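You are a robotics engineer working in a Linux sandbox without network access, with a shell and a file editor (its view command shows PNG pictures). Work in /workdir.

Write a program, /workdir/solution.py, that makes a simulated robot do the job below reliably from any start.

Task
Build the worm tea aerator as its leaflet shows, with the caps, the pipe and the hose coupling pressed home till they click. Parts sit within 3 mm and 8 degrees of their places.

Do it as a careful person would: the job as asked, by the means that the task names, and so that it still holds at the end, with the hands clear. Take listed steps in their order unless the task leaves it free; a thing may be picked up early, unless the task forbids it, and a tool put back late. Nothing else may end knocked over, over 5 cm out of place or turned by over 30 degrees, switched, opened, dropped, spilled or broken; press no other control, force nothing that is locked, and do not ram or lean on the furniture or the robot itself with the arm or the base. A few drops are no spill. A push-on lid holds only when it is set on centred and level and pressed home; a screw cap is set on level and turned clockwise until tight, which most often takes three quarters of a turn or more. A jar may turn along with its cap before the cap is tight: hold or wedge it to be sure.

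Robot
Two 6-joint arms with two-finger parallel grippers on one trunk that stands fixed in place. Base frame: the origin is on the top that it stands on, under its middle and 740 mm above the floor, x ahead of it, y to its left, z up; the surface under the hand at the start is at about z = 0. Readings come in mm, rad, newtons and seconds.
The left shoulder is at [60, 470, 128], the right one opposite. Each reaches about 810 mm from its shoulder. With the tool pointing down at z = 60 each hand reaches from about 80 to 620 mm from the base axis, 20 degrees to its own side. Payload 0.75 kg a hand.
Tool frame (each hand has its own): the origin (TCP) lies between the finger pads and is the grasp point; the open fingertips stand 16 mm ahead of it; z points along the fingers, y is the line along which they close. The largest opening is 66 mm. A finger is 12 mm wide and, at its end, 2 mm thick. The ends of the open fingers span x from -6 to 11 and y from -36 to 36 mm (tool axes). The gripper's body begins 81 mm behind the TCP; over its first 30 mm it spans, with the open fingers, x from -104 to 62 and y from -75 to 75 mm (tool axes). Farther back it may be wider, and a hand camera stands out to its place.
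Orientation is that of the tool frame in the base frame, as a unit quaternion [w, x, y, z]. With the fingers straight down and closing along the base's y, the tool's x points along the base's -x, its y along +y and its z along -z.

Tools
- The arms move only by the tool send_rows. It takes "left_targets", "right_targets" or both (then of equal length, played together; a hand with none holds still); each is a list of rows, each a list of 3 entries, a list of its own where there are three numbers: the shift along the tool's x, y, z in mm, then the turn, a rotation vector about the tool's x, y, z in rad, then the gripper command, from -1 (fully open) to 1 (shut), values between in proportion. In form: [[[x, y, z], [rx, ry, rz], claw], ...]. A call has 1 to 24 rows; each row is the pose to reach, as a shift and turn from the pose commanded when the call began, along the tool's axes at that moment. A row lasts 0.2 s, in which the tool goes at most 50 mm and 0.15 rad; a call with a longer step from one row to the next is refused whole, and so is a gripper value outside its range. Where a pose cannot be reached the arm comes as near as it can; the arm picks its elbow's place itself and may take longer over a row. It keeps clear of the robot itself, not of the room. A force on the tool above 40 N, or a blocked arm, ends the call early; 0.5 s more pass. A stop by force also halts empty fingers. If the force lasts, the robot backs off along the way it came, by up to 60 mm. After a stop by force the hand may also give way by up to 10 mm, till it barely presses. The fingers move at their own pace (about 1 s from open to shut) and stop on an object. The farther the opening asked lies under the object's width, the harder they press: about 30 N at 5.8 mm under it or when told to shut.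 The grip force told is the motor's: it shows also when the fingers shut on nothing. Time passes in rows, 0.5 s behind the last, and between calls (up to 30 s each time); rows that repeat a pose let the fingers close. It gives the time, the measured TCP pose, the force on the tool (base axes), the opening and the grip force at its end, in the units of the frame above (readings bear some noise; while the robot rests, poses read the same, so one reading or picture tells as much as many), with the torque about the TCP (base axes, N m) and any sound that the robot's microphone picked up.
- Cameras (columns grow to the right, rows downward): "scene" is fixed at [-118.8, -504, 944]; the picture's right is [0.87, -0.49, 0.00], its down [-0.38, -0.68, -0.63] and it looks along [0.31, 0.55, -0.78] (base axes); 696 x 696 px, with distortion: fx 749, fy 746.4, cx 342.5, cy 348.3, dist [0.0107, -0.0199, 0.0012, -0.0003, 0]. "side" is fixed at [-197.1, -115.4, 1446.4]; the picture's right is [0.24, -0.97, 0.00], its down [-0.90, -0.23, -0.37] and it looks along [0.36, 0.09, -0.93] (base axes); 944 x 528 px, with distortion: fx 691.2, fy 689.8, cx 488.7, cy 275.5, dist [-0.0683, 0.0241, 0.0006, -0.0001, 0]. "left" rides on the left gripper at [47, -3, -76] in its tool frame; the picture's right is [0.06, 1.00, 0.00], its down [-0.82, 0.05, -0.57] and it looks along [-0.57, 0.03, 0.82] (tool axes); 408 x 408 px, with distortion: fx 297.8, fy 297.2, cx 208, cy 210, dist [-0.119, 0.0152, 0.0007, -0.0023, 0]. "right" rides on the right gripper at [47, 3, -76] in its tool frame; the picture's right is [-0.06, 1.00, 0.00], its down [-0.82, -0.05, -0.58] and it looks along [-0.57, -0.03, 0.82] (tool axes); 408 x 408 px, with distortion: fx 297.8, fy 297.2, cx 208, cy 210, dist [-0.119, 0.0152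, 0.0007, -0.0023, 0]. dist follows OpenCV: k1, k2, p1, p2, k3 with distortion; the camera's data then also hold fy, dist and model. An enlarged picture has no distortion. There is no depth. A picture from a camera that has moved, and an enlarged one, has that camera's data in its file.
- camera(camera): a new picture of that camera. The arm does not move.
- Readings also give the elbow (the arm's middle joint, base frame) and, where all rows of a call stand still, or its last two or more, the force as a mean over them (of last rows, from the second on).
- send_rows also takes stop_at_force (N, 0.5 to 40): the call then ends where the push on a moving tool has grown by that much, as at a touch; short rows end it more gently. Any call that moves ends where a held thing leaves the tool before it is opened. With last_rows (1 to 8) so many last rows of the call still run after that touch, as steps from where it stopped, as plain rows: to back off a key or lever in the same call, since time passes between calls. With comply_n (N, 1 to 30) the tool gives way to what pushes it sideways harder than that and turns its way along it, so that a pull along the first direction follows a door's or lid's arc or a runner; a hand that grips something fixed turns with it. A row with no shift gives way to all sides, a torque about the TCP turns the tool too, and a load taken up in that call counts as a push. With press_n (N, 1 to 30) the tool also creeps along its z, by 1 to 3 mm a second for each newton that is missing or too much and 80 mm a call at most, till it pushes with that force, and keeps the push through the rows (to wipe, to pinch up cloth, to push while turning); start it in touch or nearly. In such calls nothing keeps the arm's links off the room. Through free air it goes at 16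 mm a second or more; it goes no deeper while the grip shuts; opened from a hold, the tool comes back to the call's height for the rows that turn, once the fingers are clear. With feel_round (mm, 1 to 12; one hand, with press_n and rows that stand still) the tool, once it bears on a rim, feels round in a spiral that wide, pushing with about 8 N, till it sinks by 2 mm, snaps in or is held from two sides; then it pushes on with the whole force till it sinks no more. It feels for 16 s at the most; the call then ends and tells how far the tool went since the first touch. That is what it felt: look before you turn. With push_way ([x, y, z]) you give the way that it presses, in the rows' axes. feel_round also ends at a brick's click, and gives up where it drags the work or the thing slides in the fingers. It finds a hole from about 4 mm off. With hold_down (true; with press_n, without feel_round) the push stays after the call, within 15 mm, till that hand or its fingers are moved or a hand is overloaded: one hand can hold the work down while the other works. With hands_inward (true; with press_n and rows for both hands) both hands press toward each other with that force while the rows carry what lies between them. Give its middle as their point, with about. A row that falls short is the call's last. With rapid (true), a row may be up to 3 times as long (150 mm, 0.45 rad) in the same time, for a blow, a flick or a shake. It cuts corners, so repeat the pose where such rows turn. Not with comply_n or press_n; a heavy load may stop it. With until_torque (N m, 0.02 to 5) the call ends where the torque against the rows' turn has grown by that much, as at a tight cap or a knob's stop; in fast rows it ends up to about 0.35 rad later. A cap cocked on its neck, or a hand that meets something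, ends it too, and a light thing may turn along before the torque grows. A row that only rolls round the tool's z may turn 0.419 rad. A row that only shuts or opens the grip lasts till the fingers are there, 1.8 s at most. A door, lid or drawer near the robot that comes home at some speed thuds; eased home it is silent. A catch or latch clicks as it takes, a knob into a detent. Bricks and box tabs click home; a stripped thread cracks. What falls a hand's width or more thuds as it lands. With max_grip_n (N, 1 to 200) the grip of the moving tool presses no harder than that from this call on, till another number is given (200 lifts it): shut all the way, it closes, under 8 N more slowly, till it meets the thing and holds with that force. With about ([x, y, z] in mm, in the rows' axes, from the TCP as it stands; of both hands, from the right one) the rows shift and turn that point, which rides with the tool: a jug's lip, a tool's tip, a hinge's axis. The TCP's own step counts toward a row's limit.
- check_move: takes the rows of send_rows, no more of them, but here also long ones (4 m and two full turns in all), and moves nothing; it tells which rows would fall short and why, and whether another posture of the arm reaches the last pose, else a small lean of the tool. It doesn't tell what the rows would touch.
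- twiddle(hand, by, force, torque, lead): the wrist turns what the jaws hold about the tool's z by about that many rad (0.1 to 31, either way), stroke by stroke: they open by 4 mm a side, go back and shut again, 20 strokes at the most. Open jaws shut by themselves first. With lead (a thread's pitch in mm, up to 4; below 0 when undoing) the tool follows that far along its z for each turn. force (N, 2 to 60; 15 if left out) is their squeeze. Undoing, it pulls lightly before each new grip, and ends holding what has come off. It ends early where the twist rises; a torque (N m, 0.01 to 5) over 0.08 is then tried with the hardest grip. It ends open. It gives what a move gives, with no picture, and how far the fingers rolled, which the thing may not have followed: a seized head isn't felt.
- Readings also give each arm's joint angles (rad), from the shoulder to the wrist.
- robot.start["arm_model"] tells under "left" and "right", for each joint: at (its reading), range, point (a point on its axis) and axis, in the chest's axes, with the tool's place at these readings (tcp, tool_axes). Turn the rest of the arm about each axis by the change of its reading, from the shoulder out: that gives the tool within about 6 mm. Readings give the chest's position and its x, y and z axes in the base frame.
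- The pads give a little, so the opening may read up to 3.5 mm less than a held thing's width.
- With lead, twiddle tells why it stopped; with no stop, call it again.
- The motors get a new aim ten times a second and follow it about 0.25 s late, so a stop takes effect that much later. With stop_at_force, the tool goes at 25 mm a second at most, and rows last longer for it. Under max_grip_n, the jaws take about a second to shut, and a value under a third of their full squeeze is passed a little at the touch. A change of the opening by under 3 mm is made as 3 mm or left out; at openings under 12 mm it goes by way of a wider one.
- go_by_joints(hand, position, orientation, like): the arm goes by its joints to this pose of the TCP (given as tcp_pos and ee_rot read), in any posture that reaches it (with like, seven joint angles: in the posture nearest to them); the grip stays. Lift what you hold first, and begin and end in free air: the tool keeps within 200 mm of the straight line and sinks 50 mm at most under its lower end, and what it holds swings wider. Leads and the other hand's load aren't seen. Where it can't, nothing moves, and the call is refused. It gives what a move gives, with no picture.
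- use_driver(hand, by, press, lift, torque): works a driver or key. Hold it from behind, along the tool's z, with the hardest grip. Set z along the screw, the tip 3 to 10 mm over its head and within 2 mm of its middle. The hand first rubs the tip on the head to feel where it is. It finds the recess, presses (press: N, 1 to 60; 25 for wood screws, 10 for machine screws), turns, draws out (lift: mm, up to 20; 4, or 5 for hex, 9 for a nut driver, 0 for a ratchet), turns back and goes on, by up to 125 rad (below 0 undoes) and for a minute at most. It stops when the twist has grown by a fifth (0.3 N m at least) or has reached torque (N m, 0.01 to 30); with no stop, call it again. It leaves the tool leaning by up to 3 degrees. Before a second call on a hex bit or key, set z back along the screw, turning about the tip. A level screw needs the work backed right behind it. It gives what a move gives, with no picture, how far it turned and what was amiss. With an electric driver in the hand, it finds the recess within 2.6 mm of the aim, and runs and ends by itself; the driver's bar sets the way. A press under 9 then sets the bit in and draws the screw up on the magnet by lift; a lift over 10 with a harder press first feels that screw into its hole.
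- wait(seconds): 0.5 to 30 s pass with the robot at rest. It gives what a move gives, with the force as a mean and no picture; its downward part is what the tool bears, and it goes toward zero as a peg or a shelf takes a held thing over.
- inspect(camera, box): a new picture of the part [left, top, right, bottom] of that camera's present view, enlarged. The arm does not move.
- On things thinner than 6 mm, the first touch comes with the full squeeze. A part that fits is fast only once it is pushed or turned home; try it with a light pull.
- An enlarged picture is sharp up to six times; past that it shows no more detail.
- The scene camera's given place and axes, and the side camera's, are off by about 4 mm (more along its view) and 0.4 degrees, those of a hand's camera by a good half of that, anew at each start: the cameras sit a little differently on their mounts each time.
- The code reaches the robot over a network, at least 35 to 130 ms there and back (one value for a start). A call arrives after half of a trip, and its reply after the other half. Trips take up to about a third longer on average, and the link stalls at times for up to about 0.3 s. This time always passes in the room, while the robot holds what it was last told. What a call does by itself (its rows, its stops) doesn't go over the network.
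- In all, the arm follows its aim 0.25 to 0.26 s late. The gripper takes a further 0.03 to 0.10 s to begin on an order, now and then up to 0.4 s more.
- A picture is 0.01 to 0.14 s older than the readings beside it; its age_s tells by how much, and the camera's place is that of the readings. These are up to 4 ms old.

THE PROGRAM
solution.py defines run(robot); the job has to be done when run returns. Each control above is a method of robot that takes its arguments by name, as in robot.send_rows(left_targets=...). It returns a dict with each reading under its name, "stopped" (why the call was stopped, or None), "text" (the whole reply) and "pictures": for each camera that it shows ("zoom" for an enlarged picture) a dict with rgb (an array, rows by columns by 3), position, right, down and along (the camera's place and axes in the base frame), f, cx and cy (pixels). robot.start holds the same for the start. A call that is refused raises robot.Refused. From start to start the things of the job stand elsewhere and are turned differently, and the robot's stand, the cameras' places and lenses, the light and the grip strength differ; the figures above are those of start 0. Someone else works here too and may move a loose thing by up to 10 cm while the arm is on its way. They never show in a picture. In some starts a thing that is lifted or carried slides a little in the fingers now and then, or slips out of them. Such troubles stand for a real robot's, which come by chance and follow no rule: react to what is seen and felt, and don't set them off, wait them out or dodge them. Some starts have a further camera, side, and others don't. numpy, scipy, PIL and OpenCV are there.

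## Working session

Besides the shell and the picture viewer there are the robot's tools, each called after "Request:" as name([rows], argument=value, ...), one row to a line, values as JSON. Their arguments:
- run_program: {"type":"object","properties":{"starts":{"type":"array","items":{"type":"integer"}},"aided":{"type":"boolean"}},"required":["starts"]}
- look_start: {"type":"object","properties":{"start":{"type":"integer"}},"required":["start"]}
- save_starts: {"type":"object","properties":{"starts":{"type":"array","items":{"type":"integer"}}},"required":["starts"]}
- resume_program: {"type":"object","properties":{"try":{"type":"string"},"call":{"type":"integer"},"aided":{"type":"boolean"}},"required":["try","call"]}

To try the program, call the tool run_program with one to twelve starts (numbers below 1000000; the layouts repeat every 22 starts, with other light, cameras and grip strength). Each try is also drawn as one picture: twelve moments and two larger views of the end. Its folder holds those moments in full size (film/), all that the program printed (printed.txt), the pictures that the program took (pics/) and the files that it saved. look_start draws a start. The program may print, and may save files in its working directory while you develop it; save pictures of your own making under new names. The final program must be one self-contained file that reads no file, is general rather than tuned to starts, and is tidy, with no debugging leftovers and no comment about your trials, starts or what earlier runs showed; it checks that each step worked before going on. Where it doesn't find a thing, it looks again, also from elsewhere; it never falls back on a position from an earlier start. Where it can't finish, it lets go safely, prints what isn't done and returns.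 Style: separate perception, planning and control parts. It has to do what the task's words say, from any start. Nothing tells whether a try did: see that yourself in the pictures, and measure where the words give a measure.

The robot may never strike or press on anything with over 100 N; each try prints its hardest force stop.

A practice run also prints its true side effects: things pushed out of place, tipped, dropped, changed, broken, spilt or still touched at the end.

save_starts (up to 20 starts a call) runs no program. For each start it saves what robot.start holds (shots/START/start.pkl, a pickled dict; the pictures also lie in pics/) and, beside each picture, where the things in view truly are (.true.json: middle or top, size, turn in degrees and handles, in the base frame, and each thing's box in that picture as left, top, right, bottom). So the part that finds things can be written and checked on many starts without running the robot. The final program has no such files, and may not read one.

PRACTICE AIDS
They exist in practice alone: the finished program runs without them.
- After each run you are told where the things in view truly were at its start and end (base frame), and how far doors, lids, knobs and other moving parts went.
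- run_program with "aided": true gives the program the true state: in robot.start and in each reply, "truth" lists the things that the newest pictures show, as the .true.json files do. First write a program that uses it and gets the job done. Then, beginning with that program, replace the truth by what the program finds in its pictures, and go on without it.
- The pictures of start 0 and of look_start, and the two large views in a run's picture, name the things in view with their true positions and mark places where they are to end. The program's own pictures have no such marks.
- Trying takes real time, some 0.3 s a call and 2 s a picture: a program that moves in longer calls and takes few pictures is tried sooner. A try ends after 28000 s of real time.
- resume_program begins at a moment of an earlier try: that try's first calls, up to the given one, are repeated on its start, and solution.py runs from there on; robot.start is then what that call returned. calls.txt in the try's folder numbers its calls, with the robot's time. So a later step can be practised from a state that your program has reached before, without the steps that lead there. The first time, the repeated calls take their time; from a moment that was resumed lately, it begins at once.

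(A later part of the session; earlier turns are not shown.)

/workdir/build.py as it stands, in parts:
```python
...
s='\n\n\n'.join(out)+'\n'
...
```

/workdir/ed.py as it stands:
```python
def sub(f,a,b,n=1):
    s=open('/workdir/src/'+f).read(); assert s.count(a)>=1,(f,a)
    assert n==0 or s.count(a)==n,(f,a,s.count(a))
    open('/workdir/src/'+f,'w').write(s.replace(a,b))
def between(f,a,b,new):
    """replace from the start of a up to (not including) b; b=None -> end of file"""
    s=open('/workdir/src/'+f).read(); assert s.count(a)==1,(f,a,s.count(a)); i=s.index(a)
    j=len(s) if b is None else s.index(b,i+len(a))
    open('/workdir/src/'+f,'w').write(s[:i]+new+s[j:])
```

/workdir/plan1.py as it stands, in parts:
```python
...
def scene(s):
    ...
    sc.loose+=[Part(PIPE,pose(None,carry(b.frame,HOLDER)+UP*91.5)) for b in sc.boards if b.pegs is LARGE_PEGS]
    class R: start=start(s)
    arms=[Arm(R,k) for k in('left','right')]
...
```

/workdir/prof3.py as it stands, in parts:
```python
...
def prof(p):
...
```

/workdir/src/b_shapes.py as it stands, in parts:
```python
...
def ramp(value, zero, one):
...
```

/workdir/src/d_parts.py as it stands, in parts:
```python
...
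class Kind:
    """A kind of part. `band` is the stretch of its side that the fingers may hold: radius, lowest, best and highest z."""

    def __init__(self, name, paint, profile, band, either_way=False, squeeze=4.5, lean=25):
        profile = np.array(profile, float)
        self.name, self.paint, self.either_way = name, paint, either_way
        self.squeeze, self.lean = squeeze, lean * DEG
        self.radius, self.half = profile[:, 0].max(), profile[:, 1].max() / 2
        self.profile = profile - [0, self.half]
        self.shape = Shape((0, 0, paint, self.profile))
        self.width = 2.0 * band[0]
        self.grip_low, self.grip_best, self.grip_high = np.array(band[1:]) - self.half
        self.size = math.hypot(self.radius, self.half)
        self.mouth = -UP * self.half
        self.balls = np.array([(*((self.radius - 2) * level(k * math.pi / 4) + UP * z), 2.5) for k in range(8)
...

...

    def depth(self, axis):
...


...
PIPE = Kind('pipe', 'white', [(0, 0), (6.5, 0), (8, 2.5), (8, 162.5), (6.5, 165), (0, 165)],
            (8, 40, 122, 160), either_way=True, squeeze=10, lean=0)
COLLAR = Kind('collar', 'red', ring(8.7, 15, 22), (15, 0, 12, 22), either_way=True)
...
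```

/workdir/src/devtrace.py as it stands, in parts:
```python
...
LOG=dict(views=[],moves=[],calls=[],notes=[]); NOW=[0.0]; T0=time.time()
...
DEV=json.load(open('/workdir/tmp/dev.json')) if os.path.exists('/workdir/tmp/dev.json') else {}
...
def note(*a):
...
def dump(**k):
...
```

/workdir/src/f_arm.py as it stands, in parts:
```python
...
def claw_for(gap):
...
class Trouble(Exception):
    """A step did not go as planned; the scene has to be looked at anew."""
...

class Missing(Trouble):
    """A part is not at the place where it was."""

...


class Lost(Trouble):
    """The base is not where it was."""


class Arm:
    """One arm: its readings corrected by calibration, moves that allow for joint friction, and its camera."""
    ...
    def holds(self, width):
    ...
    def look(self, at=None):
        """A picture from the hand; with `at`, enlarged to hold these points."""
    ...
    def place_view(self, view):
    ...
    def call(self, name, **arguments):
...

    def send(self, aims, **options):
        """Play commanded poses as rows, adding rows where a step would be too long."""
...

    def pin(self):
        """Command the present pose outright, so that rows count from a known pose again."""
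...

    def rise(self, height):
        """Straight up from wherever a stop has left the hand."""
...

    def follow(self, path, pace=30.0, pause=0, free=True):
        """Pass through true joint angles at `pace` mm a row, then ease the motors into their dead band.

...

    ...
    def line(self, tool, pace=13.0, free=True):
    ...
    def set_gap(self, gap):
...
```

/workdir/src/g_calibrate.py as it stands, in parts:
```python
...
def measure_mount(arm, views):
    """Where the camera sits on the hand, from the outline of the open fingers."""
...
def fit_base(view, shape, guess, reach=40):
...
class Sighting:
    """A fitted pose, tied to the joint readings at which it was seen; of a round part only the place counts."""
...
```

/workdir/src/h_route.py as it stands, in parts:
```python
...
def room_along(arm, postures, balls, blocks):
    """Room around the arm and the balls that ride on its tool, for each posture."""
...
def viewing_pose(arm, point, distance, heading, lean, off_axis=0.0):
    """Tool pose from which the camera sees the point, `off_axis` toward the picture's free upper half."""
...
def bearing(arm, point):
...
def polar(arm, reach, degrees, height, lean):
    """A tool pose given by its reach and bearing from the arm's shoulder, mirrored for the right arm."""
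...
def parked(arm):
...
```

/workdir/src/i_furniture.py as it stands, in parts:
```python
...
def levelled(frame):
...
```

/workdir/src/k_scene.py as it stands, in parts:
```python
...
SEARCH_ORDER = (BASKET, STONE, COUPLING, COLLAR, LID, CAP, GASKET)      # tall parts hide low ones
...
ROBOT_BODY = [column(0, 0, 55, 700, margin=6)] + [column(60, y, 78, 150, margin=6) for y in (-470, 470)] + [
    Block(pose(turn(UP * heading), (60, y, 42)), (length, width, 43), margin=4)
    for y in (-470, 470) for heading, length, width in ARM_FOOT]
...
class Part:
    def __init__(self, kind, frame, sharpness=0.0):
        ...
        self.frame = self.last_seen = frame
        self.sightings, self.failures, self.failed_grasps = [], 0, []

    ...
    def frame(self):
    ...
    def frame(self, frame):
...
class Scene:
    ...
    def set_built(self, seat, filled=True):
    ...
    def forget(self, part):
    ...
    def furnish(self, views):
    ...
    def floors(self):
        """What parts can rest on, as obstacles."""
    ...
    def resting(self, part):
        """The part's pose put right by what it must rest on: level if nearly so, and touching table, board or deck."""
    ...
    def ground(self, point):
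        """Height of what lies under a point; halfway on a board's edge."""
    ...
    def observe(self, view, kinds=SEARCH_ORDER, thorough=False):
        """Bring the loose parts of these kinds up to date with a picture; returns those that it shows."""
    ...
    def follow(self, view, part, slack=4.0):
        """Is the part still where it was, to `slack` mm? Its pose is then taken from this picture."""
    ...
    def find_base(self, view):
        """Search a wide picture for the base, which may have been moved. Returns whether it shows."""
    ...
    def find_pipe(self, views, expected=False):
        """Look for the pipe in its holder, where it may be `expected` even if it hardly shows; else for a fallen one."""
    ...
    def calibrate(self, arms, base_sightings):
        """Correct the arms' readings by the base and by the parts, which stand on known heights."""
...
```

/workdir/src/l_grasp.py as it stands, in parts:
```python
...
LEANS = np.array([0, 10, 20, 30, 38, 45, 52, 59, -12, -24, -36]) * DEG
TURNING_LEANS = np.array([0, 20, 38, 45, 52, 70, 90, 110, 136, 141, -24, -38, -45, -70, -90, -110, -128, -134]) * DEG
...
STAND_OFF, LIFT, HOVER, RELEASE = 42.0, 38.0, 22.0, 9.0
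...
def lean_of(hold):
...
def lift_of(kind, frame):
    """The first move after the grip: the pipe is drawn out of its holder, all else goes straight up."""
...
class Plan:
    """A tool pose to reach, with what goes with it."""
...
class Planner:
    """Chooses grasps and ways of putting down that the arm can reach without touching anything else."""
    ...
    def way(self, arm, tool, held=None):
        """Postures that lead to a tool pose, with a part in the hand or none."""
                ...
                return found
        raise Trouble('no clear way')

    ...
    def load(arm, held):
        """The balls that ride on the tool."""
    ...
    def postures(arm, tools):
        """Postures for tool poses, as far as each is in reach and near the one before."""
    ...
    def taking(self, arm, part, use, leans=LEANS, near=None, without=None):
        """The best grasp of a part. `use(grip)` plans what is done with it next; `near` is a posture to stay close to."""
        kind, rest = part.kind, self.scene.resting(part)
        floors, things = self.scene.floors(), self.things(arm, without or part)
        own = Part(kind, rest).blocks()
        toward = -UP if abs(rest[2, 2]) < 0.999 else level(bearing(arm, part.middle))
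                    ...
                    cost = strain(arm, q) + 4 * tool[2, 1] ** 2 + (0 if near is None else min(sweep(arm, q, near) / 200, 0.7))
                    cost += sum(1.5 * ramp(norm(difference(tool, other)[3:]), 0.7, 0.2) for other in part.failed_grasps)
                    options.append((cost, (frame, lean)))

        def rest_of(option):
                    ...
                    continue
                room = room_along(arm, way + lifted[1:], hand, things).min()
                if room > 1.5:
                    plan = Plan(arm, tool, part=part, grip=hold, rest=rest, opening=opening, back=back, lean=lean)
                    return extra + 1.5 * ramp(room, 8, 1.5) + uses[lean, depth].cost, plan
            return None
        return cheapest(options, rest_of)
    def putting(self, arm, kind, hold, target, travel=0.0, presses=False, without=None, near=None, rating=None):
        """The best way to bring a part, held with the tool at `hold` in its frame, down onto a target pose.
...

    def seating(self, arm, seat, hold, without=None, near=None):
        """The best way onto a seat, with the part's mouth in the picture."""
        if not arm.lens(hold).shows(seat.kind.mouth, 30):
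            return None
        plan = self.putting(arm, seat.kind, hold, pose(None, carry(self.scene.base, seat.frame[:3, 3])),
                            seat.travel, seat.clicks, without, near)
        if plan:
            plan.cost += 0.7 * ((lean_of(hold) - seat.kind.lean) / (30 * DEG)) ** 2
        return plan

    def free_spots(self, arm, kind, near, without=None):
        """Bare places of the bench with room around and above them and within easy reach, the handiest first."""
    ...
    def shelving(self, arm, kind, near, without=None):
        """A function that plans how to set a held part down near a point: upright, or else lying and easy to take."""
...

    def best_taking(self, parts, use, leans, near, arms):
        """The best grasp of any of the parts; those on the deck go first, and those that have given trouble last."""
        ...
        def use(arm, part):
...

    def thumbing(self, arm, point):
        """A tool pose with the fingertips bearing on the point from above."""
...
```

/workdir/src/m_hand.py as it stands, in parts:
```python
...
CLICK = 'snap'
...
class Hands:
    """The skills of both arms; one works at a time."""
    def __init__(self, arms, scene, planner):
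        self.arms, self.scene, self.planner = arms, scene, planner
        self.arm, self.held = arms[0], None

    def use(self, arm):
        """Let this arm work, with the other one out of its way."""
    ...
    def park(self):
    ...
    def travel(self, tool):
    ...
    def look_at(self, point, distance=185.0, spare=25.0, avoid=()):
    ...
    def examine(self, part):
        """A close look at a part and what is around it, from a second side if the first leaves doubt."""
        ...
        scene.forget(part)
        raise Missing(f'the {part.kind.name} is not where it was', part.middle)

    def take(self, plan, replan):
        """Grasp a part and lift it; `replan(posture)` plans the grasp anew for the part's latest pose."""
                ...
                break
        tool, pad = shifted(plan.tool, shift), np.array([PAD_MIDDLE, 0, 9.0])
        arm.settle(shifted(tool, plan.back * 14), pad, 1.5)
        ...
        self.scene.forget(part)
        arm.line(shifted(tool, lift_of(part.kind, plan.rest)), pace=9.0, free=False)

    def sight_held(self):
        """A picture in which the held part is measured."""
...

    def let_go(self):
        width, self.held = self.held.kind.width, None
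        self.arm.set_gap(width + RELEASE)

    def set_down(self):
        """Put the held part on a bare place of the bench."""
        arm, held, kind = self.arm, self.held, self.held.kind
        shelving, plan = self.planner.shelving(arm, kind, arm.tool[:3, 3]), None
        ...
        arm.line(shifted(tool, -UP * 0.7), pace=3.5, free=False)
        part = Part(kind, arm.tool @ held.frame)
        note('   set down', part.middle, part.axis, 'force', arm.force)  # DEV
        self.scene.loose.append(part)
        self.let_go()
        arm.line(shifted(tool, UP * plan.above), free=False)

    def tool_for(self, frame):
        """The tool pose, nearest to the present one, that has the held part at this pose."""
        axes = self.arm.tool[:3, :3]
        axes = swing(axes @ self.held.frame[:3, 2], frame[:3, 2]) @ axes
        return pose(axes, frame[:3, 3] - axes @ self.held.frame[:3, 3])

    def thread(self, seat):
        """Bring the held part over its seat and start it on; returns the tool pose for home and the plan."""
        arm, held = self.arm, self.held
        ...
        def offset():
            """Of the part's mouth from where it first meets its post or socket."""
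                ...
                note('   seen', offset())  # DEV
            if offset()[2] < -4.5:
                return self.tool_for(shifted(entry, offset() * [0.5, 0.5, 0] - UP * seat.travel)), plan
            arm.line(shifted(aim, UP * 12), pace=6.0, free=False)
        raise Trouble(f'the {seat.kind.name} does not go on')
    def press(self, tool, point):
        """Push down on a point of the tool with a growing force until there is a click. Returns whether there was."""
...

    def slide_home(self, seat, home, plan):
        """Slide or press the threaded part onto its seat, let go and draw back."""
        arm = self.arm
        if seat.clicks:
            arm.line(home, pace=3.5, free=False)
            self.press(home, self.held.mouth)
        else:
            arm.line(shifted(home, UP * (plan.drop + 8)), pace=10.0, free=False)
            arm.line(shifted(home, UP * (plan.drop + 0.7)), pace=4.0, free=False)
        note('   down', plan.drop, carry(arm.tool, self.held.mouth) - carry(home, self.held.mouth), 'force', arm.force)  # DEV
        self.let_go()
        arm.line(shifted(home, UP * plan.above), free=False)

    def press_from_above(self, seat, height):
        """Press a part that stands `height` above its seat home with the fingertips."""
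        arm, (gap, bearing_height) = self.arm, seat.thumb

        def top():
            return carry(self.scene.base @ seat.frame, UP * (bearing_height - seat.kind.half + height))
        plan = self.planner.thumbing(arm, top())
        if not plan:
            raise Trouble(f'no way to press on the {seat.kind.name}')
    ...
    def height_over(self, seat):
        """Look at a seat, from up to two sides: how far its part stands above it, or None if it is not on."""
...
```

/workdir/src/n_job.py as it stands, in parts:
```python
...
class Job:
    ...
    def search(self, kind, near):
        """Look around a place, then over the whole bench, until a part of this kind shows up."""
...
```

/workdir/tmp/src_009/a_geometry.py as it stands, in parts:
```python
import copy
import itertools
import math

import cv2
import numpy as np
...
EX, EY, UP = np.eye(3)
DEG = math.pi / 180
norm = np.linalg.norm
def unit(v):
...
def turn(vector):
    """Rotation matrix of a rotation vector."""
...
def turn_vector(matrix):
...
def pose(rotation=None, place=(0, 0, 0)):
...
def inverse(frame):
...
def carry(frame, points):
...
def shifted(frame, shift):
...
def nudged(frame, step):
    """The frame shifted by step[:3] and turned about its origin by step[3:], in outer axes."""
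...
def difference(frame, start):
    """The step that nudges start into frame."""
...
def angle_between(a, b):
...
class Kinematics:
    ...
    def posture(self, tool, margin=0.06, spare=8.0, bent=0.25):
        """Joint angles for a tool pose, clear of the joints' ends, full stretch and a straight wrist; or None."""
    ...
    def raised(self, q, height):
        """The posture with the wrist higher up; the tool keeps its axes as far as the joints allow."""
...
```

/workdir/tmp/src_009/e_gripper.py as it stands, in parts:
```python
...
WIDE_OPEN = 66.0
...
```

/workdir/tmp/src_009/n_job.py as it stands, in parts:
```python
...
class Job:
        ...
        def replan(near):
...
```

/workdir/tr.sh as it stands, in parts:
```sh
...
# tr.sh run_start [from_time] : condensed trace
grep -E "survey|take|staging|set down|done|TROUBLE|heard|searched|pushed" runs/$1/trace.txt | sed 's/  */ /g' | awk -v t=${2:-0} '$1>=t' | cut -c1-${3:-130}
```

```bash
cd /workdir && python3 - <<'EOF'
from ed import *
# lean preference with a spread per kind
sub('d_parts.py','squeeze=4.5, lean=25):','squeeze=4.5, lean=(25, 30)):')
sub('d_parts.py','self.squeeze, self.lean = squeeze, lean * DEG','self.squeeze, (self.lean, self.lean_spread) = squeeze, np.array(lean) * DEG')
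sub('d_parts.py','squeeze=10, lean=0)','squeeze=10, lean=(5, 15))')
sub('d_parts.py','''radius, lowest, best and highest z."""''','''radius, lowest, best and highest z.

    `lean` is the tool's lean against its axis at which the camera sees it go on best, and the spread of that."""''')
between('l_grasp.py','    def seating(','    def free_spots(','''    def seating(self, arm, seat, hold, without=None, near=None):
        """The best way onto a seat; grips that hide the part's mouth or tip it out of the picture cost more."""
        awkward = 0.7 * ((lean_of(hold) - seat.kind.lean) / seat.kind.lean_spread) ** 2
        plan = awkward < 4 and self.putting(arm, seat.kind, hold, pose(None, carry(self.scene.base, seat.frame[:3, 3])),
                                            seat.travel, seat.clicks, without, near)
        if plan:
            plan.cost += awkward
        return plan

''')
sub('l_grasp.py','''        floors, things = self.scene.floors(), self.things(arm, without or part)
''','''        floors = self.scene.floors()
        things = [block for block in self.things(arm, without or part) if block not in ROBOT_BODY]
''')
sub('l_grasp.py','''                room = room_along(arm, way + lifted[1:], hand, things).min()
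                if room > 1.5:
                    plan = Plan(arm, tool, part=part, grip=hold, rest=rest, opening=opening, back=back, lean=lean)
                    return extra + 1.5 * ramp(room, 8, 1.5) + uses[lean, depth].cost, plan
''','''                room, from_body = (room_along(arm, way + lifted[1:], hand, blocks).min() for blocks in (things, ROBOT_BODY))
                if room > 1.5 and from_body > -9:
                    if from_body < 12 and not arm.clears_body([lifted[1], way[-1], way[0]], opening):
                        return None
                    plan = Plan(arm, tool, part=part, grip=hold, rest=rest, opening=opening, back=back, lean=lean)
                    return extra + 1.5 * ramp(room, 8, 1.5) + 3 * ramp(from_body, 12, -9) + uses[lean, depth].cost, plan
''')
between('f_arm.py','    def send(self','    def pin(','''    def targets(self, aims, claw):
        """Commanded poses as the robot's rows."""
        moves = [inverse(self.commanded) @ aim for aim in aims]
        return {self.side + '_targets': [[move[:3, 3].tolist(), turn_vector(move).tolist(), claw] for move in moves]}

    def clears_body(self, postures, gap):
        """Ask the robot whether it would let the hand reach these postures, and a little more, so near its own body."""
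        over = self.kinematics.raised(postures[0], 120)
        aims = [self.aim(q, np.zeros(6)) for q in (*np.linspace(self.q, over, 10)[1:], *postures)]
        inward = [unit((self.kinematics.shoulder - aim[:3, 3]) * [1, 1, 0]) for aim in aims]
        try:
            reply = self.robot.check_move(**self.targets([shifted(aim, 3 * way) for aim, way in zip(aims, inward)], claw_for(gap)))
        except self.robot.Refused:
            return False
        note('   check_move', reply['text'][:110])  # DEV
        short = re.search(r'short: row ([\\d, ]+)', reply['text'])
        return not short or int(short[1].split(',')[-1]) <= len(aims) - len(postures)

    def send(self, aims):
        """Play commanded poses as rows, adding rows where a step would be too long."""
        rows, last = [], self.commanded
        for aim in aims:
            step = difference(aim, last)
            count = int(max(norm(step[:3]) / 48, norm(step[3:]) / 0.145)) + 1
            rows += [nudged(last, step * (k + 1) / count) for k in range(count)]
            last = aim
        while rows:
            count = len(rows) if len(rows) <= 24 else min(24, len(rows) - 6)
            self.call('send_rows', **self.targets(rows[:count], self.claw))
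            self.commanded, rows = rows[count - 1], rows[count:]
            LOG['calls'][-1]['commanded'] = self.commanded  # DEV

''')
sub('a_geometry.py','import math\n','import math\nimport re\n')
# ---- hands
sub('m_hand.py','''        self.arm, self.held = arms[0], None
''','''        self.arm, self.held = arms[0], None
        self.threaded = None            # the seat whose post or socket the held part is on
''')
between('m_hand.py','    def take(self','        tool, pad = shifted(plan.tool, shift)','''    def approach(self, plan, replan):
        """Bring the open fingers before a part. Returns the plan and how far the part lies from where it has it.

        `replan(posture)` plans the grasp anew for the part's latest pose."""
        arm, part = self.arm, plan.part
        for attempt in range(3):
            if attempt:
                part.failed_grasps.pop()
                plan = replan(arm.q)
                if not plan:
                    raise Trouble(f'no grasp for the {part.kind.name}')
            part.failed_grasps.append(plan.tool)
            arm.claw = claw_for(plan.opening)
            self.travel(shifted(plan.tool, plan.back * STAND_OFF))
            if not self.scene.follow(arm.look(), part):
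                raise Trouble(f'the {part.kind.name} has moved')
            shift = part.middle - plan.rest[:3, 3]
            tilt = angle_between(self.scene.resting(part)[:3, 2], plan.rest[:3, 2])
            note('   near look', shift, tilt / DEG)  # DEV
            if norm(shift) < 4 and tilt < 7 * DEG:
                break
        return plan, shift

    def take(self, plan, replan):
        """Grasp a part and lift it."""
        arm, part = self.arm, plan.part
        plan, shift = self.approach(plan, replan)
''')
sub('l_grasp.py','part.failed_grasps','part.tried_grasps'); sub('m_hand.py','part.failed_grasps','part.tried_grasps',0); sub('k_scene.py','self.failed_grasps','self.tried_grasps')
between('m_hand.py','    def let_go(self','    def set_down(','''    def let_go(self):
        if self.threaded:
            self.scene.set_built(self.threaded)
        width, self.held, self.threaded = self.held.kind.width, None, None
        self.arm.set_gap(width + RELEASE)

''')
sub('m_hand.py','''            if offset()[2] < -4.5:
                return self.tool_for''','''            if offset()[2] < -4.5:
                self.threaded = seat
                return self.tool_for''')
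between('m_hand.py','    def slide_home(','    def press_from_above(','''    def slide_home(self, seat, home, plan):
        """Slide or press the threaded part onto its seat, let go and draw back. One that has stayed on top is kept."""
        arm, held = self.arm, self.held
        goal = carry(home, held.mouth)
        if seat.clicks:
            arm.line(home, pace=3.5, free=False)
            if not self.press(home, held.mouth):
                self.sight_held()
                note('   no click', carry(arm.tool, held.mouth) - goal)  # DEV
                if carry(arm.tool, held.mouth)[2] - goal[2] > seat.travel - 3:
                    self.threaded = None
                    arm.line(shifted(home, UP * plan.above), free=False)
                    raise Trouble(f'the {seat.kind.name} has not gone on')
        else:
            arm.line(shifted(home, UP * (plan.drop + 8)), pace=10.0, free=False)
            arm.line(shifted(home, UP * (plan.drop + 0.7)), pace=4.0, free=False)
        note('   down', plan.drop, carry(arm.tool, held.mouth) - goal, 'force', arm.force)  # DEV
        self.let_go()
        arm.line(shifted(home, UP * plan.above), free=False)

''')
EOF
sed -i 's/    class R: start=start(s)/    class R:\n        start=start(s); Refused=ValueError; check_move=staticmethod(lambda **k:{"text":""})/' plan1.py; sed -n 12,18p plan1.py; grep -h -m3 "check_move\|reach" runs/014*/calls.txt | cut -c1-200 | head -3; python3 - <<'EOF'
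import pickle,glob
D=pickle.load(open(glob.glob('/workdir/runs/014*/self.pkl')[0],'rb'))
print([d[-1] for d in D if 'short' not in d[-1]][:1])
EOF
```

```text
    D=pickle.load(open(f,'rb')); sc=Scene(); K={st[0].kind.name:st[0].kind for st in STEPS}
    sc.base,sc.leaflets,sc.pots=D['base'],D['leaf'],D['pots']; sc.boards=[Board(f,LARGE_PEGS if l else SMALL_PEGS) for f,l in D['boards']]
    sc.loose=[Part(K[n],f) for n,f in D['loose'] if abs(f[1,3])<590]
    sc.loose+=[Part(PIPE,pose(None,carry(b.frame,HOLDER)+UP*91.5)) for b in sc.boards if b.pegs is LARGE_PEGS]
    class R:
        start=start(s); Refused=ValueError; check_move=staticmethod(lambda **k:{"text":""})
    arms=[Arm(R,k) for k in('left','right')]
6 9.0 s check_move
7 9.1 s check_move
8 9.2 s check_move
['every row is in reach']
```

```bash
cd /workdir && grep -h -B3 "done basket" runs/01[0-3]*/trace.txt | grep check | cut -c1-100; grep -h "check" runs/01[0-3]*/trace.txt | awk '{print $5}' | sort | head -8 | tr '\n' ' '; grep -h -B8 -A3 "TROUBLE" runs/013_start10/trace.txt | cut -c1-140 | head -40
```

```text
 292.8 c149 v46    check 0.78 0.71 191 [-0.23  0.49 -0.26 -0.53  0.29 -0.  ]
 279.7 c148 v43    check 0.75 0.72 187 [ 0.7   0.4   0.21 -0.37  0.81  0.  ]
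 279.8 c150 v44    check 0.76 0.77 202 [ 0.25 -0.09 -0.99 -0.13  0.2  -0.01]
 273.0 c144 v43    check 0.80 0.82 195 [ 0.38  0.5  -0.44 -0.53  0.05 -0.02]
 898.6 c429 v116    check 0.74 0.65 214 [-0.05 -0.08 -0.12 -0.11  0.11  0.  ]
0.13 0.19 0.68 0.72 0.72 0.73 0.74 0.74  153.3 c80 v31    sunk [ 0.99 -0.97 -8.25] force [ 4.4 -9.   1.7] sight [ 0.32 -0.57 -0.76]
 153.3 c81 v32    held 0.74 109 [ 0.29  0.01 -0.65  0.04  0.76 -0.01]
 153.3 c81 v32    seen [ 0.74 -0.48 -7.72]
 157.7 c83 v32    down 6.85 [ 0.09 -0.05  6.26] force [ 2.8 -7.6  0.6]
 163.8 c87 v33    base 0.83 282 [-0.47  0.17 -0.19 -0.    0.52  0.08]
 163.8 c87 v33    check 0.91 0.92 61 [-0.08  0.47  0.68  0.15  0.03  0.  ]
 163.8 c87 v33 done gasket False 0.68
 163.8 c87 v33 take gasket [245.03 205.19  15.29] [-0. -0.  1.] left lean 10.00 cost 0.28
 174.4 c89 v34 TROUBLE Missing the gasket is not where it was
 177.4 c91 v35 take gasket [340.75 450.37   5.97] [ 0.04 -0.02  1.  ] left lean 10.00 cost 0.31
 189.9 c95 v37    follow 0.93 0.96 115 [ 0.06 -0.04  0.05]
 189.9 c95 v37    near look [ 0.06 -0.04 -0.83] 0.00
```

```bash
cd /workdir && cat > src/n_job.py <<'EOF'
from m_hand import *  # DEV

# ======================================================================================
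# The job
# ======================================================================================

BASE_LOOKOUTS = ((430, -60), (400, -78), (470, -45), (320, -62))                               # reach, degrees outward
SURVEY = ((450, -70), (450, -45), (330, -72), (330, -35), (330, 0), (170, -65), (170, 0))
BASE_VIEWS = ((300, 0, 0, 0.2), (270, 0.7, 5, 0.15), (270, -0.7, 5, 0.15), (230, 0, 25, 0.15), (240, 0, -5, 0.1),
              (330, 0, 20, 0.15))                                                   # distance, swerve, lean, off axis
SEARCH_SPOTS = [np.array([x, y, 10.0]) for x in (110, 270, 420) for y in (-520, -350, -175, 0, 175, 350, 520)]
TRIES = 14


class Survey:
    """The first look at the bench from high above, which also calibrates the arms."""

    def __init__(self, arms, scene):
        self.arms, self.scene = arms, scene

    @staticmethod
    def glide(arm, tool):
        """Go to a pose above everything. Returns whether it is in reach."""
        q = arm.kinematics.posture(tool)
        if q is not None:
            arm.follow([q], pace=45, free=False)
        return q is not None

    def lookout(self, arm):
        """A picture that shows the base, and the base's fit in it."""
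        for reach, degrees in BASE_LOOKOUTS:
            if self.glide(arm, polar(arm, reach, degrees, 265, -5)):
                view = arm.look()
                measure_mount(arm, [view])
                fit = search_base(view, self.scene.base_shape)
                if fit:
                    return view, fit
        raise Trouble('the base is not in sight')

    def sight_base(self, arm):
        """Find the base and look at it from several sides. Returns the sightings and the first picture."""
        scene, (first, fit) = self.scene, self.lookout(arm)
        middle = fit.frame[:3, 3] + UP * 50
        corners = carry(fit.frame, [1.2 * post + UP * z for post in POSTS for z in (20, POST_TOP)])
        if scene.base is None:
            scene.base = levelled(fit.frame)
        guess = min((fit.frame @ pose(turn(UP * k * math.pi / 2)) for k in range(4)),
                    key=lambda frame: norm(difference(frame, scene.base)[3:]))
        sightings = [Sighting(first, fit_base(first, scene.base_shape, guess, reach=3) or fit, whole=True)]
        for distance, swerve, lean, off_axis in BASE_VIEWS:
            tool = viewing_pose(arm, middle, distance, bearing(arm, middle) + swerve, lean * DEG, off_axis)
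            lowest = 230 if abs(tool[1, 3] - middle[1]) > 170 else 190
            if self.glide(arm, shifted(tool, UP * max(lowest - tool[2, 3], 0))):
                view = arm.look(corners)
                found = fit_base(view, scene.base_shape, guess, reach=60)
                if found:
                    sightings.append(Sighting(view, found, whole=True))
        self.glide(arm, polar(arm, *BASE_LOOKOUTS[0], 265, -5))
        return sightings, first

    def run(self):
        scene, sightings, views = self.scene, [], []
        scene.base, scene.loose = None, []
        for arm in self.arms:
            arm.pin()
            if arm.tool[2, 3] < 270:
                arm.follow([arm.kinematics.raised(arm.q, 280 - arm.tool[2, 3])], pace=45, free=False)
        for arm in self.arms:
            self.glide(arm, parked(arm))
        for arm in self.arms:
            found, first = self.sight_base(arm)
            sightings += found
            views.append(first)
            for reach, degrees in SURVEY:
                if self.glide(arm, polar(arm, reach, degrees, 260, -15 if reach < 400 else -8)):
                    views.append(arm.look())
            self.glide(arm, parked(arm))
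        scene.calibrate(self.arms, sightings)
        misses = [norm(sighting.frame()[:3, 3] - scene.base[:3, 3]) for sighting in sightings]
        note('misses', np.sort(misses))  # DEV
        if sum(miss < 5 for miss in misses) < max(len(misses) - 2, 7):
            raise Trouble('the views of the base do not agree')
        scene.furnish([view.arm.place_view(view) for view in views])
        for kinds in (SEARCH_ORDER[:1], SEARCH_ORDER[1:]):
            for view in views:
                scene.observe(view, kinds)
        scene.calibrate(self.arms, sightings)
        scene.furnish([view.arm.place_view(view) for view in views])
        scene.find_pipe(views, expected=True)
        note('survey', ' '.join('%s(%d,%d,%d;%d;%.1f)' % (p.kind.name, *p.middle.round(), round(angle_between(p.axis, UP) / DEG), p.sharpness) for p in scene.loose))  # DEV


class Job:
    """Fills the seats one by one, and copes with what goes wrong."""

    def __init__(self, robot):
        self.arms = [Arm(robot, side) for side in ('left', 'right')]
        self.scene = Scene()
        self.planner = Planner(self.scene, self.arms)
        self.hands = Hands(self.arms, self.scene, self.planner)
        self.search_poses = []
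        self.to_do = [seat for seats in STEPS for seat in seats]

    # ---- looking for things

    def scan(self, point):
        """A wide look at a place, from another side than before; None where there is no way to one."""
        hands = self.hands
        if not hands.held and abs(point[1]) > 90:
            hands.use(self.arms[int(point[1] < 0)])
        if not hands.held:
            hands.arm.claw = claw_for(WIDE_OPEN)
        earlier = [tool for place, tool in self.search_poses if norm(place - point) < 60][-3:]
        try:
            view = hands.look_at(point, 300.0, 60.0, earlier)
        except NoWay:
            return None
        self.search_poses.append((point, view.tool))
        return view

    def search(self, kind, near, looks=None):
        """Look around a place, then over the whole bench, until a part of this kind shows up."""
        known = self.scene.parts(kind)
        spots = [near * [1, 1, 0] + UP * 10] * 2 + sorted(SEARCH_SPOTS, key=lambda spot: norm(spot - near))
        for view in filter(None, map(self.scan, spots[:looks])):
            self.scene.observe(view)
            self.scene.find_pipe([view] if kind is PIPE else [])
            note('   searched', [tuple(p.middle.round().astype(int).tolist()) for p in self.scene.parts(kind)])  # DEV
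            if any(part not in known for part in self.scene.parts(kind)):
                return

    def search_base(self):
        shifts = np.array([(0, 0, 60), (0, 0, 60), (0, 80, 60), (0, -80, 60), (-80, 0, 60), (80, 0, 60)])
        for view in filter(None, map(self.scan, self.scene.base[:3, 3] + shifts)):
            if self.scene.find_base(view):
                return

    def candidates(self, kind):
        """As many parts of a kind as are still needed, those seen most clearly; they are searched for if none is left."""
        scene = self.scene
        if all(part.failures >= 5 for part in scene.parts(kind)):
            for part in scene.parts(kind):
                scene.forget(part)
            self.search(kind, scene.base[:3, 3])
        parts = sorted((part for part in scene.parts(kind) if part.failures < 5), key=lambda part: -part.sharpness)
        if not parts:
            raise Trouble(f'no {kind.name} is to be seen')
        return parts[:sum(seat.kind is kind for seat in self.to_do)]

    # ---- building

    def fetch(self, seat):
        """Take a part for the seat. One that lies badly, or one that is in its way, is first set down elsewhere."""
        planner, hands = self.planner, self.hands
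        for _ in range(6):
            parts = self.candidates(seat.kind)
            neighbours = [other for other in self.scene.loose if other.kind not in (seat.kind, PIPE) and other.failures < 3
                          and any(norm(other.middle - part.middle) < 60 + other.kind.size for part in parts)]
            direct = planner.direct(parts, seat)
            first = direct or planner.staging(parts) or planner.staging(neighbours)
            part = first.part if first else min(parts, key=lambda part: part.failures)
            part.failures += 1
            note('take', part.kind.name, part.middle, part.axis, *([first.arm.side, 'lean', first.lean / DEG, 'cost', first.cost] if first else ['NO PLAN']), '' if direct else 'staging')  # DEV
            hands.use(first.arm if first else self.arms[int(part.middle[1] < 0)])
            hands.examine(part)
            if part in parts and hands.take(lambda: planner.direct([part], seat, hands.arm)):
                return
            if first and not direct and hands.take(lambda: planner.staging([part], hands.arm)):
                hands.set_down().failures = part.failures
        raise Trouble(f'no {seat.kind.name} can be taken')

    def get_clear(self, trouble):
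        """After a trouble, free the hand from what it may touch. Returns the kind and place of a part that it has lost."""
        hands, arm = self.hands, self.hands.arm
        held, seat = hands.held, hands.threaded
        place = held and carry(arm.tool, held.frame[:3, 3])
        lost = held and (isinstance(trouble, Slip) or not arm.holds(held.kind.width))
        if lost or seat:
            hands.let_go()
        if lost or seat or isinstance(trouble, Bump):
            arm.rise(seat.travel + HOVER if seat else LIFT)
        return (held.kind, place) if lost and not seat else None

    def recover(self, trouble, seat):
        """Get the hand clear after a trouble, and look at what may have changed."""
        lost = self.get_clear(trouble)
        if isinstance(trouble, (Lost, Bump)):
            self.search_base()
        if lost and lost[0] is seat.kind and norm((lost[1] - carry(self.scene.base, seat.frame[:3, 3]))[:2]) < 15:
            self.scene.set_built(seat)                  # it may have fallen into place
        elif lost:
            self.search(*lost, looks=5)
        elif isinstance(trouble, Missing):
            self.search(trouble.kind, trouble.place, looks=3)
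        elif self.hands.held and not isinstance(trouble, Lost):
            self.hands.set_down()

    def fill(self, seat):
        """Fill a seat, trying again after troubles. Returns whether its part is home."""
        scene, hands = self.scene, self.hands
        trouble, presses = None, 0
        for arm in self.arms:
            arm.heard = ''
        for _ in range(TRIES):
            try:
                if trouble:
                    last, trouble = trouble, None
                    self.recover(last, seat)
                if hands.held and hands.held.kind is not seat.kind:
                    hands.set_down()
                if seat not in scene.built:
                    if not hands.held:
                        self.fetch(seat)
                    hands.slide_home(seat, *hands.thread(seat))
                height = hands.height_over(seat)
                clicked = any(CLICK in arm.heard for arm in self.arms)
                note('done', seat.kind.name, clicked, height)  # DEV
                if height is None and not (clicked and seat.clicks):
                    scene.set_built(seat, False)
                    raise Missing(seat.kind, carry(scene.base, seat.frame[:3, 3]))
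                if not seat.clicks or clicked or presses == 3:
                    return clicked if seat.clicks else height < 3
                hands.press_from_above(seat, height)
                presses += 1
            except Trouble as caught:
                note('TROUBLE', type(caught).__name__, caught)  # DEV
                trouble = caught
        if trouble:
            raise trouble
        return False

    def build(self):
        """Survey the bench, then fill the seats in the leaflet's order, as long as each part at least goes on."""
        for tries_left in (2, 1, 0):
            try:
                Survey(self.arms, self.scene).run()
                break
            except Trouble as trouble:
                note('TROUBLE in survey', trouble)  # DEV
                self.scene.base = None
                if not tries_left:
                    raise
        shoulder = self.arms[0].kinematics.shoulder
        for seats in STEPS:
            if STEPS.index(seats) not in DEV.get('steps', range(8)): continue  # DEV
            for seat in sorted(seats, key=lambda seat: -norm(carry(self.scene.base, seat.frame[:3, 3]) - shoulder)):
                if self.fill(seat):
                    self.to_do.remove(seat)

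    def withdraw(self, trouble):
        """Put down what the hand still holds, and take it away from the work."""
        hands = self.hands
        for tries_left in (3, 2, 1, 0) if self.scene.base is not None else ():
            try:
                if trouble:
                    self.get_clear(trouble)
                if hands.held and tries_left:
                    hands.set_down()
                elif hands.held:
                    hands.lower_and_let_go()
                return hands.park()
            except Trouble as caught:
                trouble = caught


def run(robot):
    job, trouble = Job(robot), None
    dev_start(job)  # DEV
    try:
        job.build()
    except Trouble as caught:
        trouble = caught
        print(f'Stopped: {trouble}.')
    except Exception:  # DEV
        dev_end(job); raise  # DEV
    job.withdraw(trouble)
    left = ', '.join(seat.kind.name for seat in job.to_do)
    print(f'Not in place or not clicked home: {left}.' if left else 'The aerator is built.')
    dev_end(job)  # DEV
EOF
cat >> src/devtrace.py <<'EOF'
import cProfile,pstats
PROF=cProfile.Profile(time.process_time) if DEV.get('profile') else None
def dev_start(job):
    if PROF: PROF.enable()
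def dev_end(job):
    if PROF: PROF.disable(); PROF.dump_stats('prof.out')
    note('END cpu %.0f real %.0f'%(time.process_time(),time.time()-T0))
    dump(arms={a.side: (a.errors, a.mount_error, a.told_mount) for a in job.arms})
EOF
python3 - <<'EOF'
from ed import *
between('f_arm.py','class Missing(','class Lost(','''class NoWay(Trouble):
    """There is no clear way to a pose."""


class Missing(Trouble):
    """A part is not at the place where it was."""

    def __init__(self, kind, place):
        super().__init__(f'the {kind.name} is not where it was')
        self.kind, self.place = kind, place


''')
sub('l_grasp.py',"raise Trouble('no clear way')","raise NoWay('no clear way')")
sub('m_hand.py',"raise Missing(f'the {part.kind.name} is not where it was', part.middle)","raise Missing(part.kind, part.middle)")
between('m_hand.py','    def approach(','        tool, pad = shifted(plan.tool, shift)','''    def approach(self, planning):
        """Bring the open fingers before a part, `planning` the grasp anew while it is seen to lie otherwise.

        Returns the plan, or None if there is none, and how far the part lies from where the plan has it."""
        arm = self.arm
        for tries_left in (2, 1, 0):
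            plan = planning()
            if not plan:
                return None, None
            part = plan.part
            part.tried_grasps.append(plan.tool)
            arm.claw = claw_for(plan.opening)
            self.travel(shifted(plan.tool, plan.back * STAND_OFF))
            if not self.scene.follow(arm.look(), part):
                raise Trouble(f'the {part.kind.name} has moved')
            shift = part.middle - plan.rest[:3, 3]
            tilt = angle_between(self.scene.resting(part)[:3, 2], plan.rest[:3, 2])
            note('   near look', shift, tilt / DEG, 'lean', plan.lean / DEG)  # DEV
            if norm(shift) < 4 and tilt < 7 * DEG or not tries_left:
                return plan, shift
            part.tried_grasps.pop()

    def take(self, planning):
        """Grasp a part and lift it. Returns whether a grasp could be planned."""
        plan, shift = self.approach(planning)
        if not plan:
            return False
        arm, part = self.arm, plan.part
''')
sub('m_hand.py','''        arm.line(shifted(tool, lift_of(part.kind, plan.rest)), pace=9.0, free=False)
''','''        arm.line(shifted(tool, lift_of(part.kind, plan.rest)), pace=9.0, free=False)
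        return True
''')
sub('m_hand.py','''"""Put the held part on a bare place of the bench."""''','''"""Put the held part on a bare place of the bench; returns it."""''')
sub('m_hand.py','''        part = Part(kind, arm.tool @ held.frame)
''','''        part = Part(kind, arm.tool @ held.frame, sharpness=2.0)
''')
sub('m_hand.py','''        arm.line(shifted(tool, UP * plan.above), free=False)

    def tool_for''','''        arm.line(shifted(tool, UP * plan.above), free=False)
        return part

    def lower_and_let_go(self):
        """Put the held part on whatever lies under it."""
        self.arm.feel_down()
        self.let_go()
        self.arm.rise(LIFT)

    def tool_for''')
sub('f_arm.py','''    def follow(self, path''','''    def feel_down(self):
        """Straight down until the hand or its load touches something."""
        aims = [shifted(self.commanded, -UP * depth) for depth in np.linspace(0, self.tool[2, 3], 24)]
        with contextlib.suppress(Bump):
            self.call('send_rows', **self.targets(aims, self.claw), stop_at_force=8)
        self.commanded = self.read_tool

    def follow(self, path''')
sub('a_geometry.py','import copy\n','import contextlib\nimport copy\n')
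between('l_grasp.py','    def best_taking(','    def thumbing(','''    def best_taking(self, parts, use, leans, chosen):
        """The best grasp of any of the parts, by the arm `chosen` or by either.

        Parts on the deck go first, and those that have given trouble last."""
        plans = [self.taking(arm, part, use(arm, part), leans, chosen and chosen.q) for part in parts for arm in self.arms
                 if chosen in (None, arm) and norm((part.middle - arm.kinematics.shoulder)[:2]) < 760]
        return min(filter(None, plans), default=None,
                   key=lambda plan: plan.cost + plan.part.failures - 5 * (self.scene.ground(plan.part.middle) == DECK))

    def direct(self, parts, seat, chosen=None):
        """The best grasp from which one of the parts can go straight onto the seat."""
        return self.best_taking(parts, lambda arm, part: lambda hold: self.seating(arm, seat, hold, part), LEANS, chosen)

    def staging(self, parts, chosen=None):
        """The best grasp with which one of the parts can be set down elsewhere, more handily."""
        return self.best_taking(parts, lambda arm, part: self.shelving(arm, part.kind, part.middle, part), TURNING_LEANS, chosen)

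''')
EOF
echo '{"profile":1}' > tmp/dev.json; python3 build.py && python3 plan1.py 0 10 14| cut -c1-420
```

```text
2691 lines
0 68s gask: l l10 c0.3 d0, l l10 c0.3 d0, l l10 c0.3 d0, l l0 c0.6 d0 | ston: l l20 c0.2 d0, l l10 c0.2 d0, l l10 c0.2 d0, l l10 c0.2 d0 | cap: l l10 c0.6 d0, l l10 c0.7 d0, l l30 c1.9 d0, l l-24 c2.4 d0 | pipe: r l30 c1.9 d0 | coll: r l30 c0.8 d13 | bask: l l38 c0.5 d0 | lid: r l30 c0.6 d0 | coup: NONE(90)
10 115s gask: l l20 c0.3 d0, r l30 c0.2 d0, l l10 c0.3 d0, l l10 c0.3 d0 | ston: l l20 c0.0 d0, l l10 c0.2 d0, l l10 c0.2 d0, l l52 c3.3 d0 | cap: r l30 c0.5 d0, l l10 c0.7 d0, l l10 c1.0 d0, l l-24 c4.3 d0 | pipe: r l10 c0.1 d0 | coll: r l52 c4.8 d20 | bask: NONE(168) | lid: r l20 c0.4 d0 | coup: r l45 c0.4 d0
14 67s gask: l l20 c0.1 d0, l l10 c0.3 d0, l l10 c0.4 d0, NONE(0,86) | ston: l l20 c0.0 d0, l l20 c0.1 d0, l l20 c0.1 d0, l l10 c0.2 d0 | cap: l l20 c0.7 d0, l l10 c0.6 d0, l l10 c0.6 d0, NONE(90) | pipe: r l30 c2.8 d0 | coll: l l30 c1.2 d13 | bask: r l38 c0.7 d0 | lid: r l38 c0.8 d0 | coup: r l45 c3.1 d0
```

```bash
cd /workdir && uptime && python3 -m cProfile -o tmp/p.out plan1.py 0 >/dev/null && python3 -c "
import pstats; pstats.Stats('tmp/p.out').strip_dirs().sort_stats('cumtime').print_stats(22)" | tail -26 | cut -c1-120
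```

```text
 17:29:37 up  3:21,  0 users,  load average: 0.81, 0.70, 0.48

   ncalls  tottime  percall  cumtime  percall filename:lineno(function)
    541/1    0.008    0.000   96.999   96.999 {built-in method builtins.exec}
        1    0.001    0.001   96.999   96.999 plan1.py:1(<module>)
       17    0.000    0.000   94.683    5.570 l_grasp.py:273(direct)
       17    0.008    0.000   94.683    5.570 l_grasp.py:264(best_taking)
       40    0.224    0.006   94.667    2.367 l_grasp.py:137(taking)
   366/56    0.045    0.000   87.925    1.570 l_grasp.py:52(cheapest)
     3815    0.633    0.000   87.511    0.023 l_grasp.py:155(rest_of)
    26527    0.341    0.000   68.827    0.003 h_route.py:17(room_along)
    13605    0.046    0.000   38.958    0.003 l_grasp.py:174(<genexpr>)
    53054    8.912    0.000   33.018    0.001 e_gripper.py:84(clearance)
   234928    7.227    0.000   27.168    0.000 a_geometry.py:120(chain)
   105823    0.654    0.000   19.931    0.000 h_route.py:8(link_balls)
      334    0.033    0.000   15.948    0.048 l_grasp.py:217(seating)
      326    0.137    0.000   15.909    0.049 l_grasp.py:183(putting)
      318    0.001    0.000   15.351    0.048 l_grasp.py:275(<lambda>)
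  1463945    1.188    0.000   13.624    0.000 a_geometry.py:25(turn)
   107299    0.122    0.000   12.759    0.000 a_geometry.py:133(tool)
   474854    8.732    0.000   12.237    0.000 _index_tricks_impl.py:344(__getitem__)
  1463945   12.057    0.000   12.057    0.000 {Rodrigues}
      799    0.059    0.000   11.817    0.015 l_grasp.py:203(rest_of)
   105988    2.797    0.000   11.079    0.000 a_geometry.py:143(posture)
    23453    0.294    0.000    9.933    0.000 l_grasp.py:126(postures)
```

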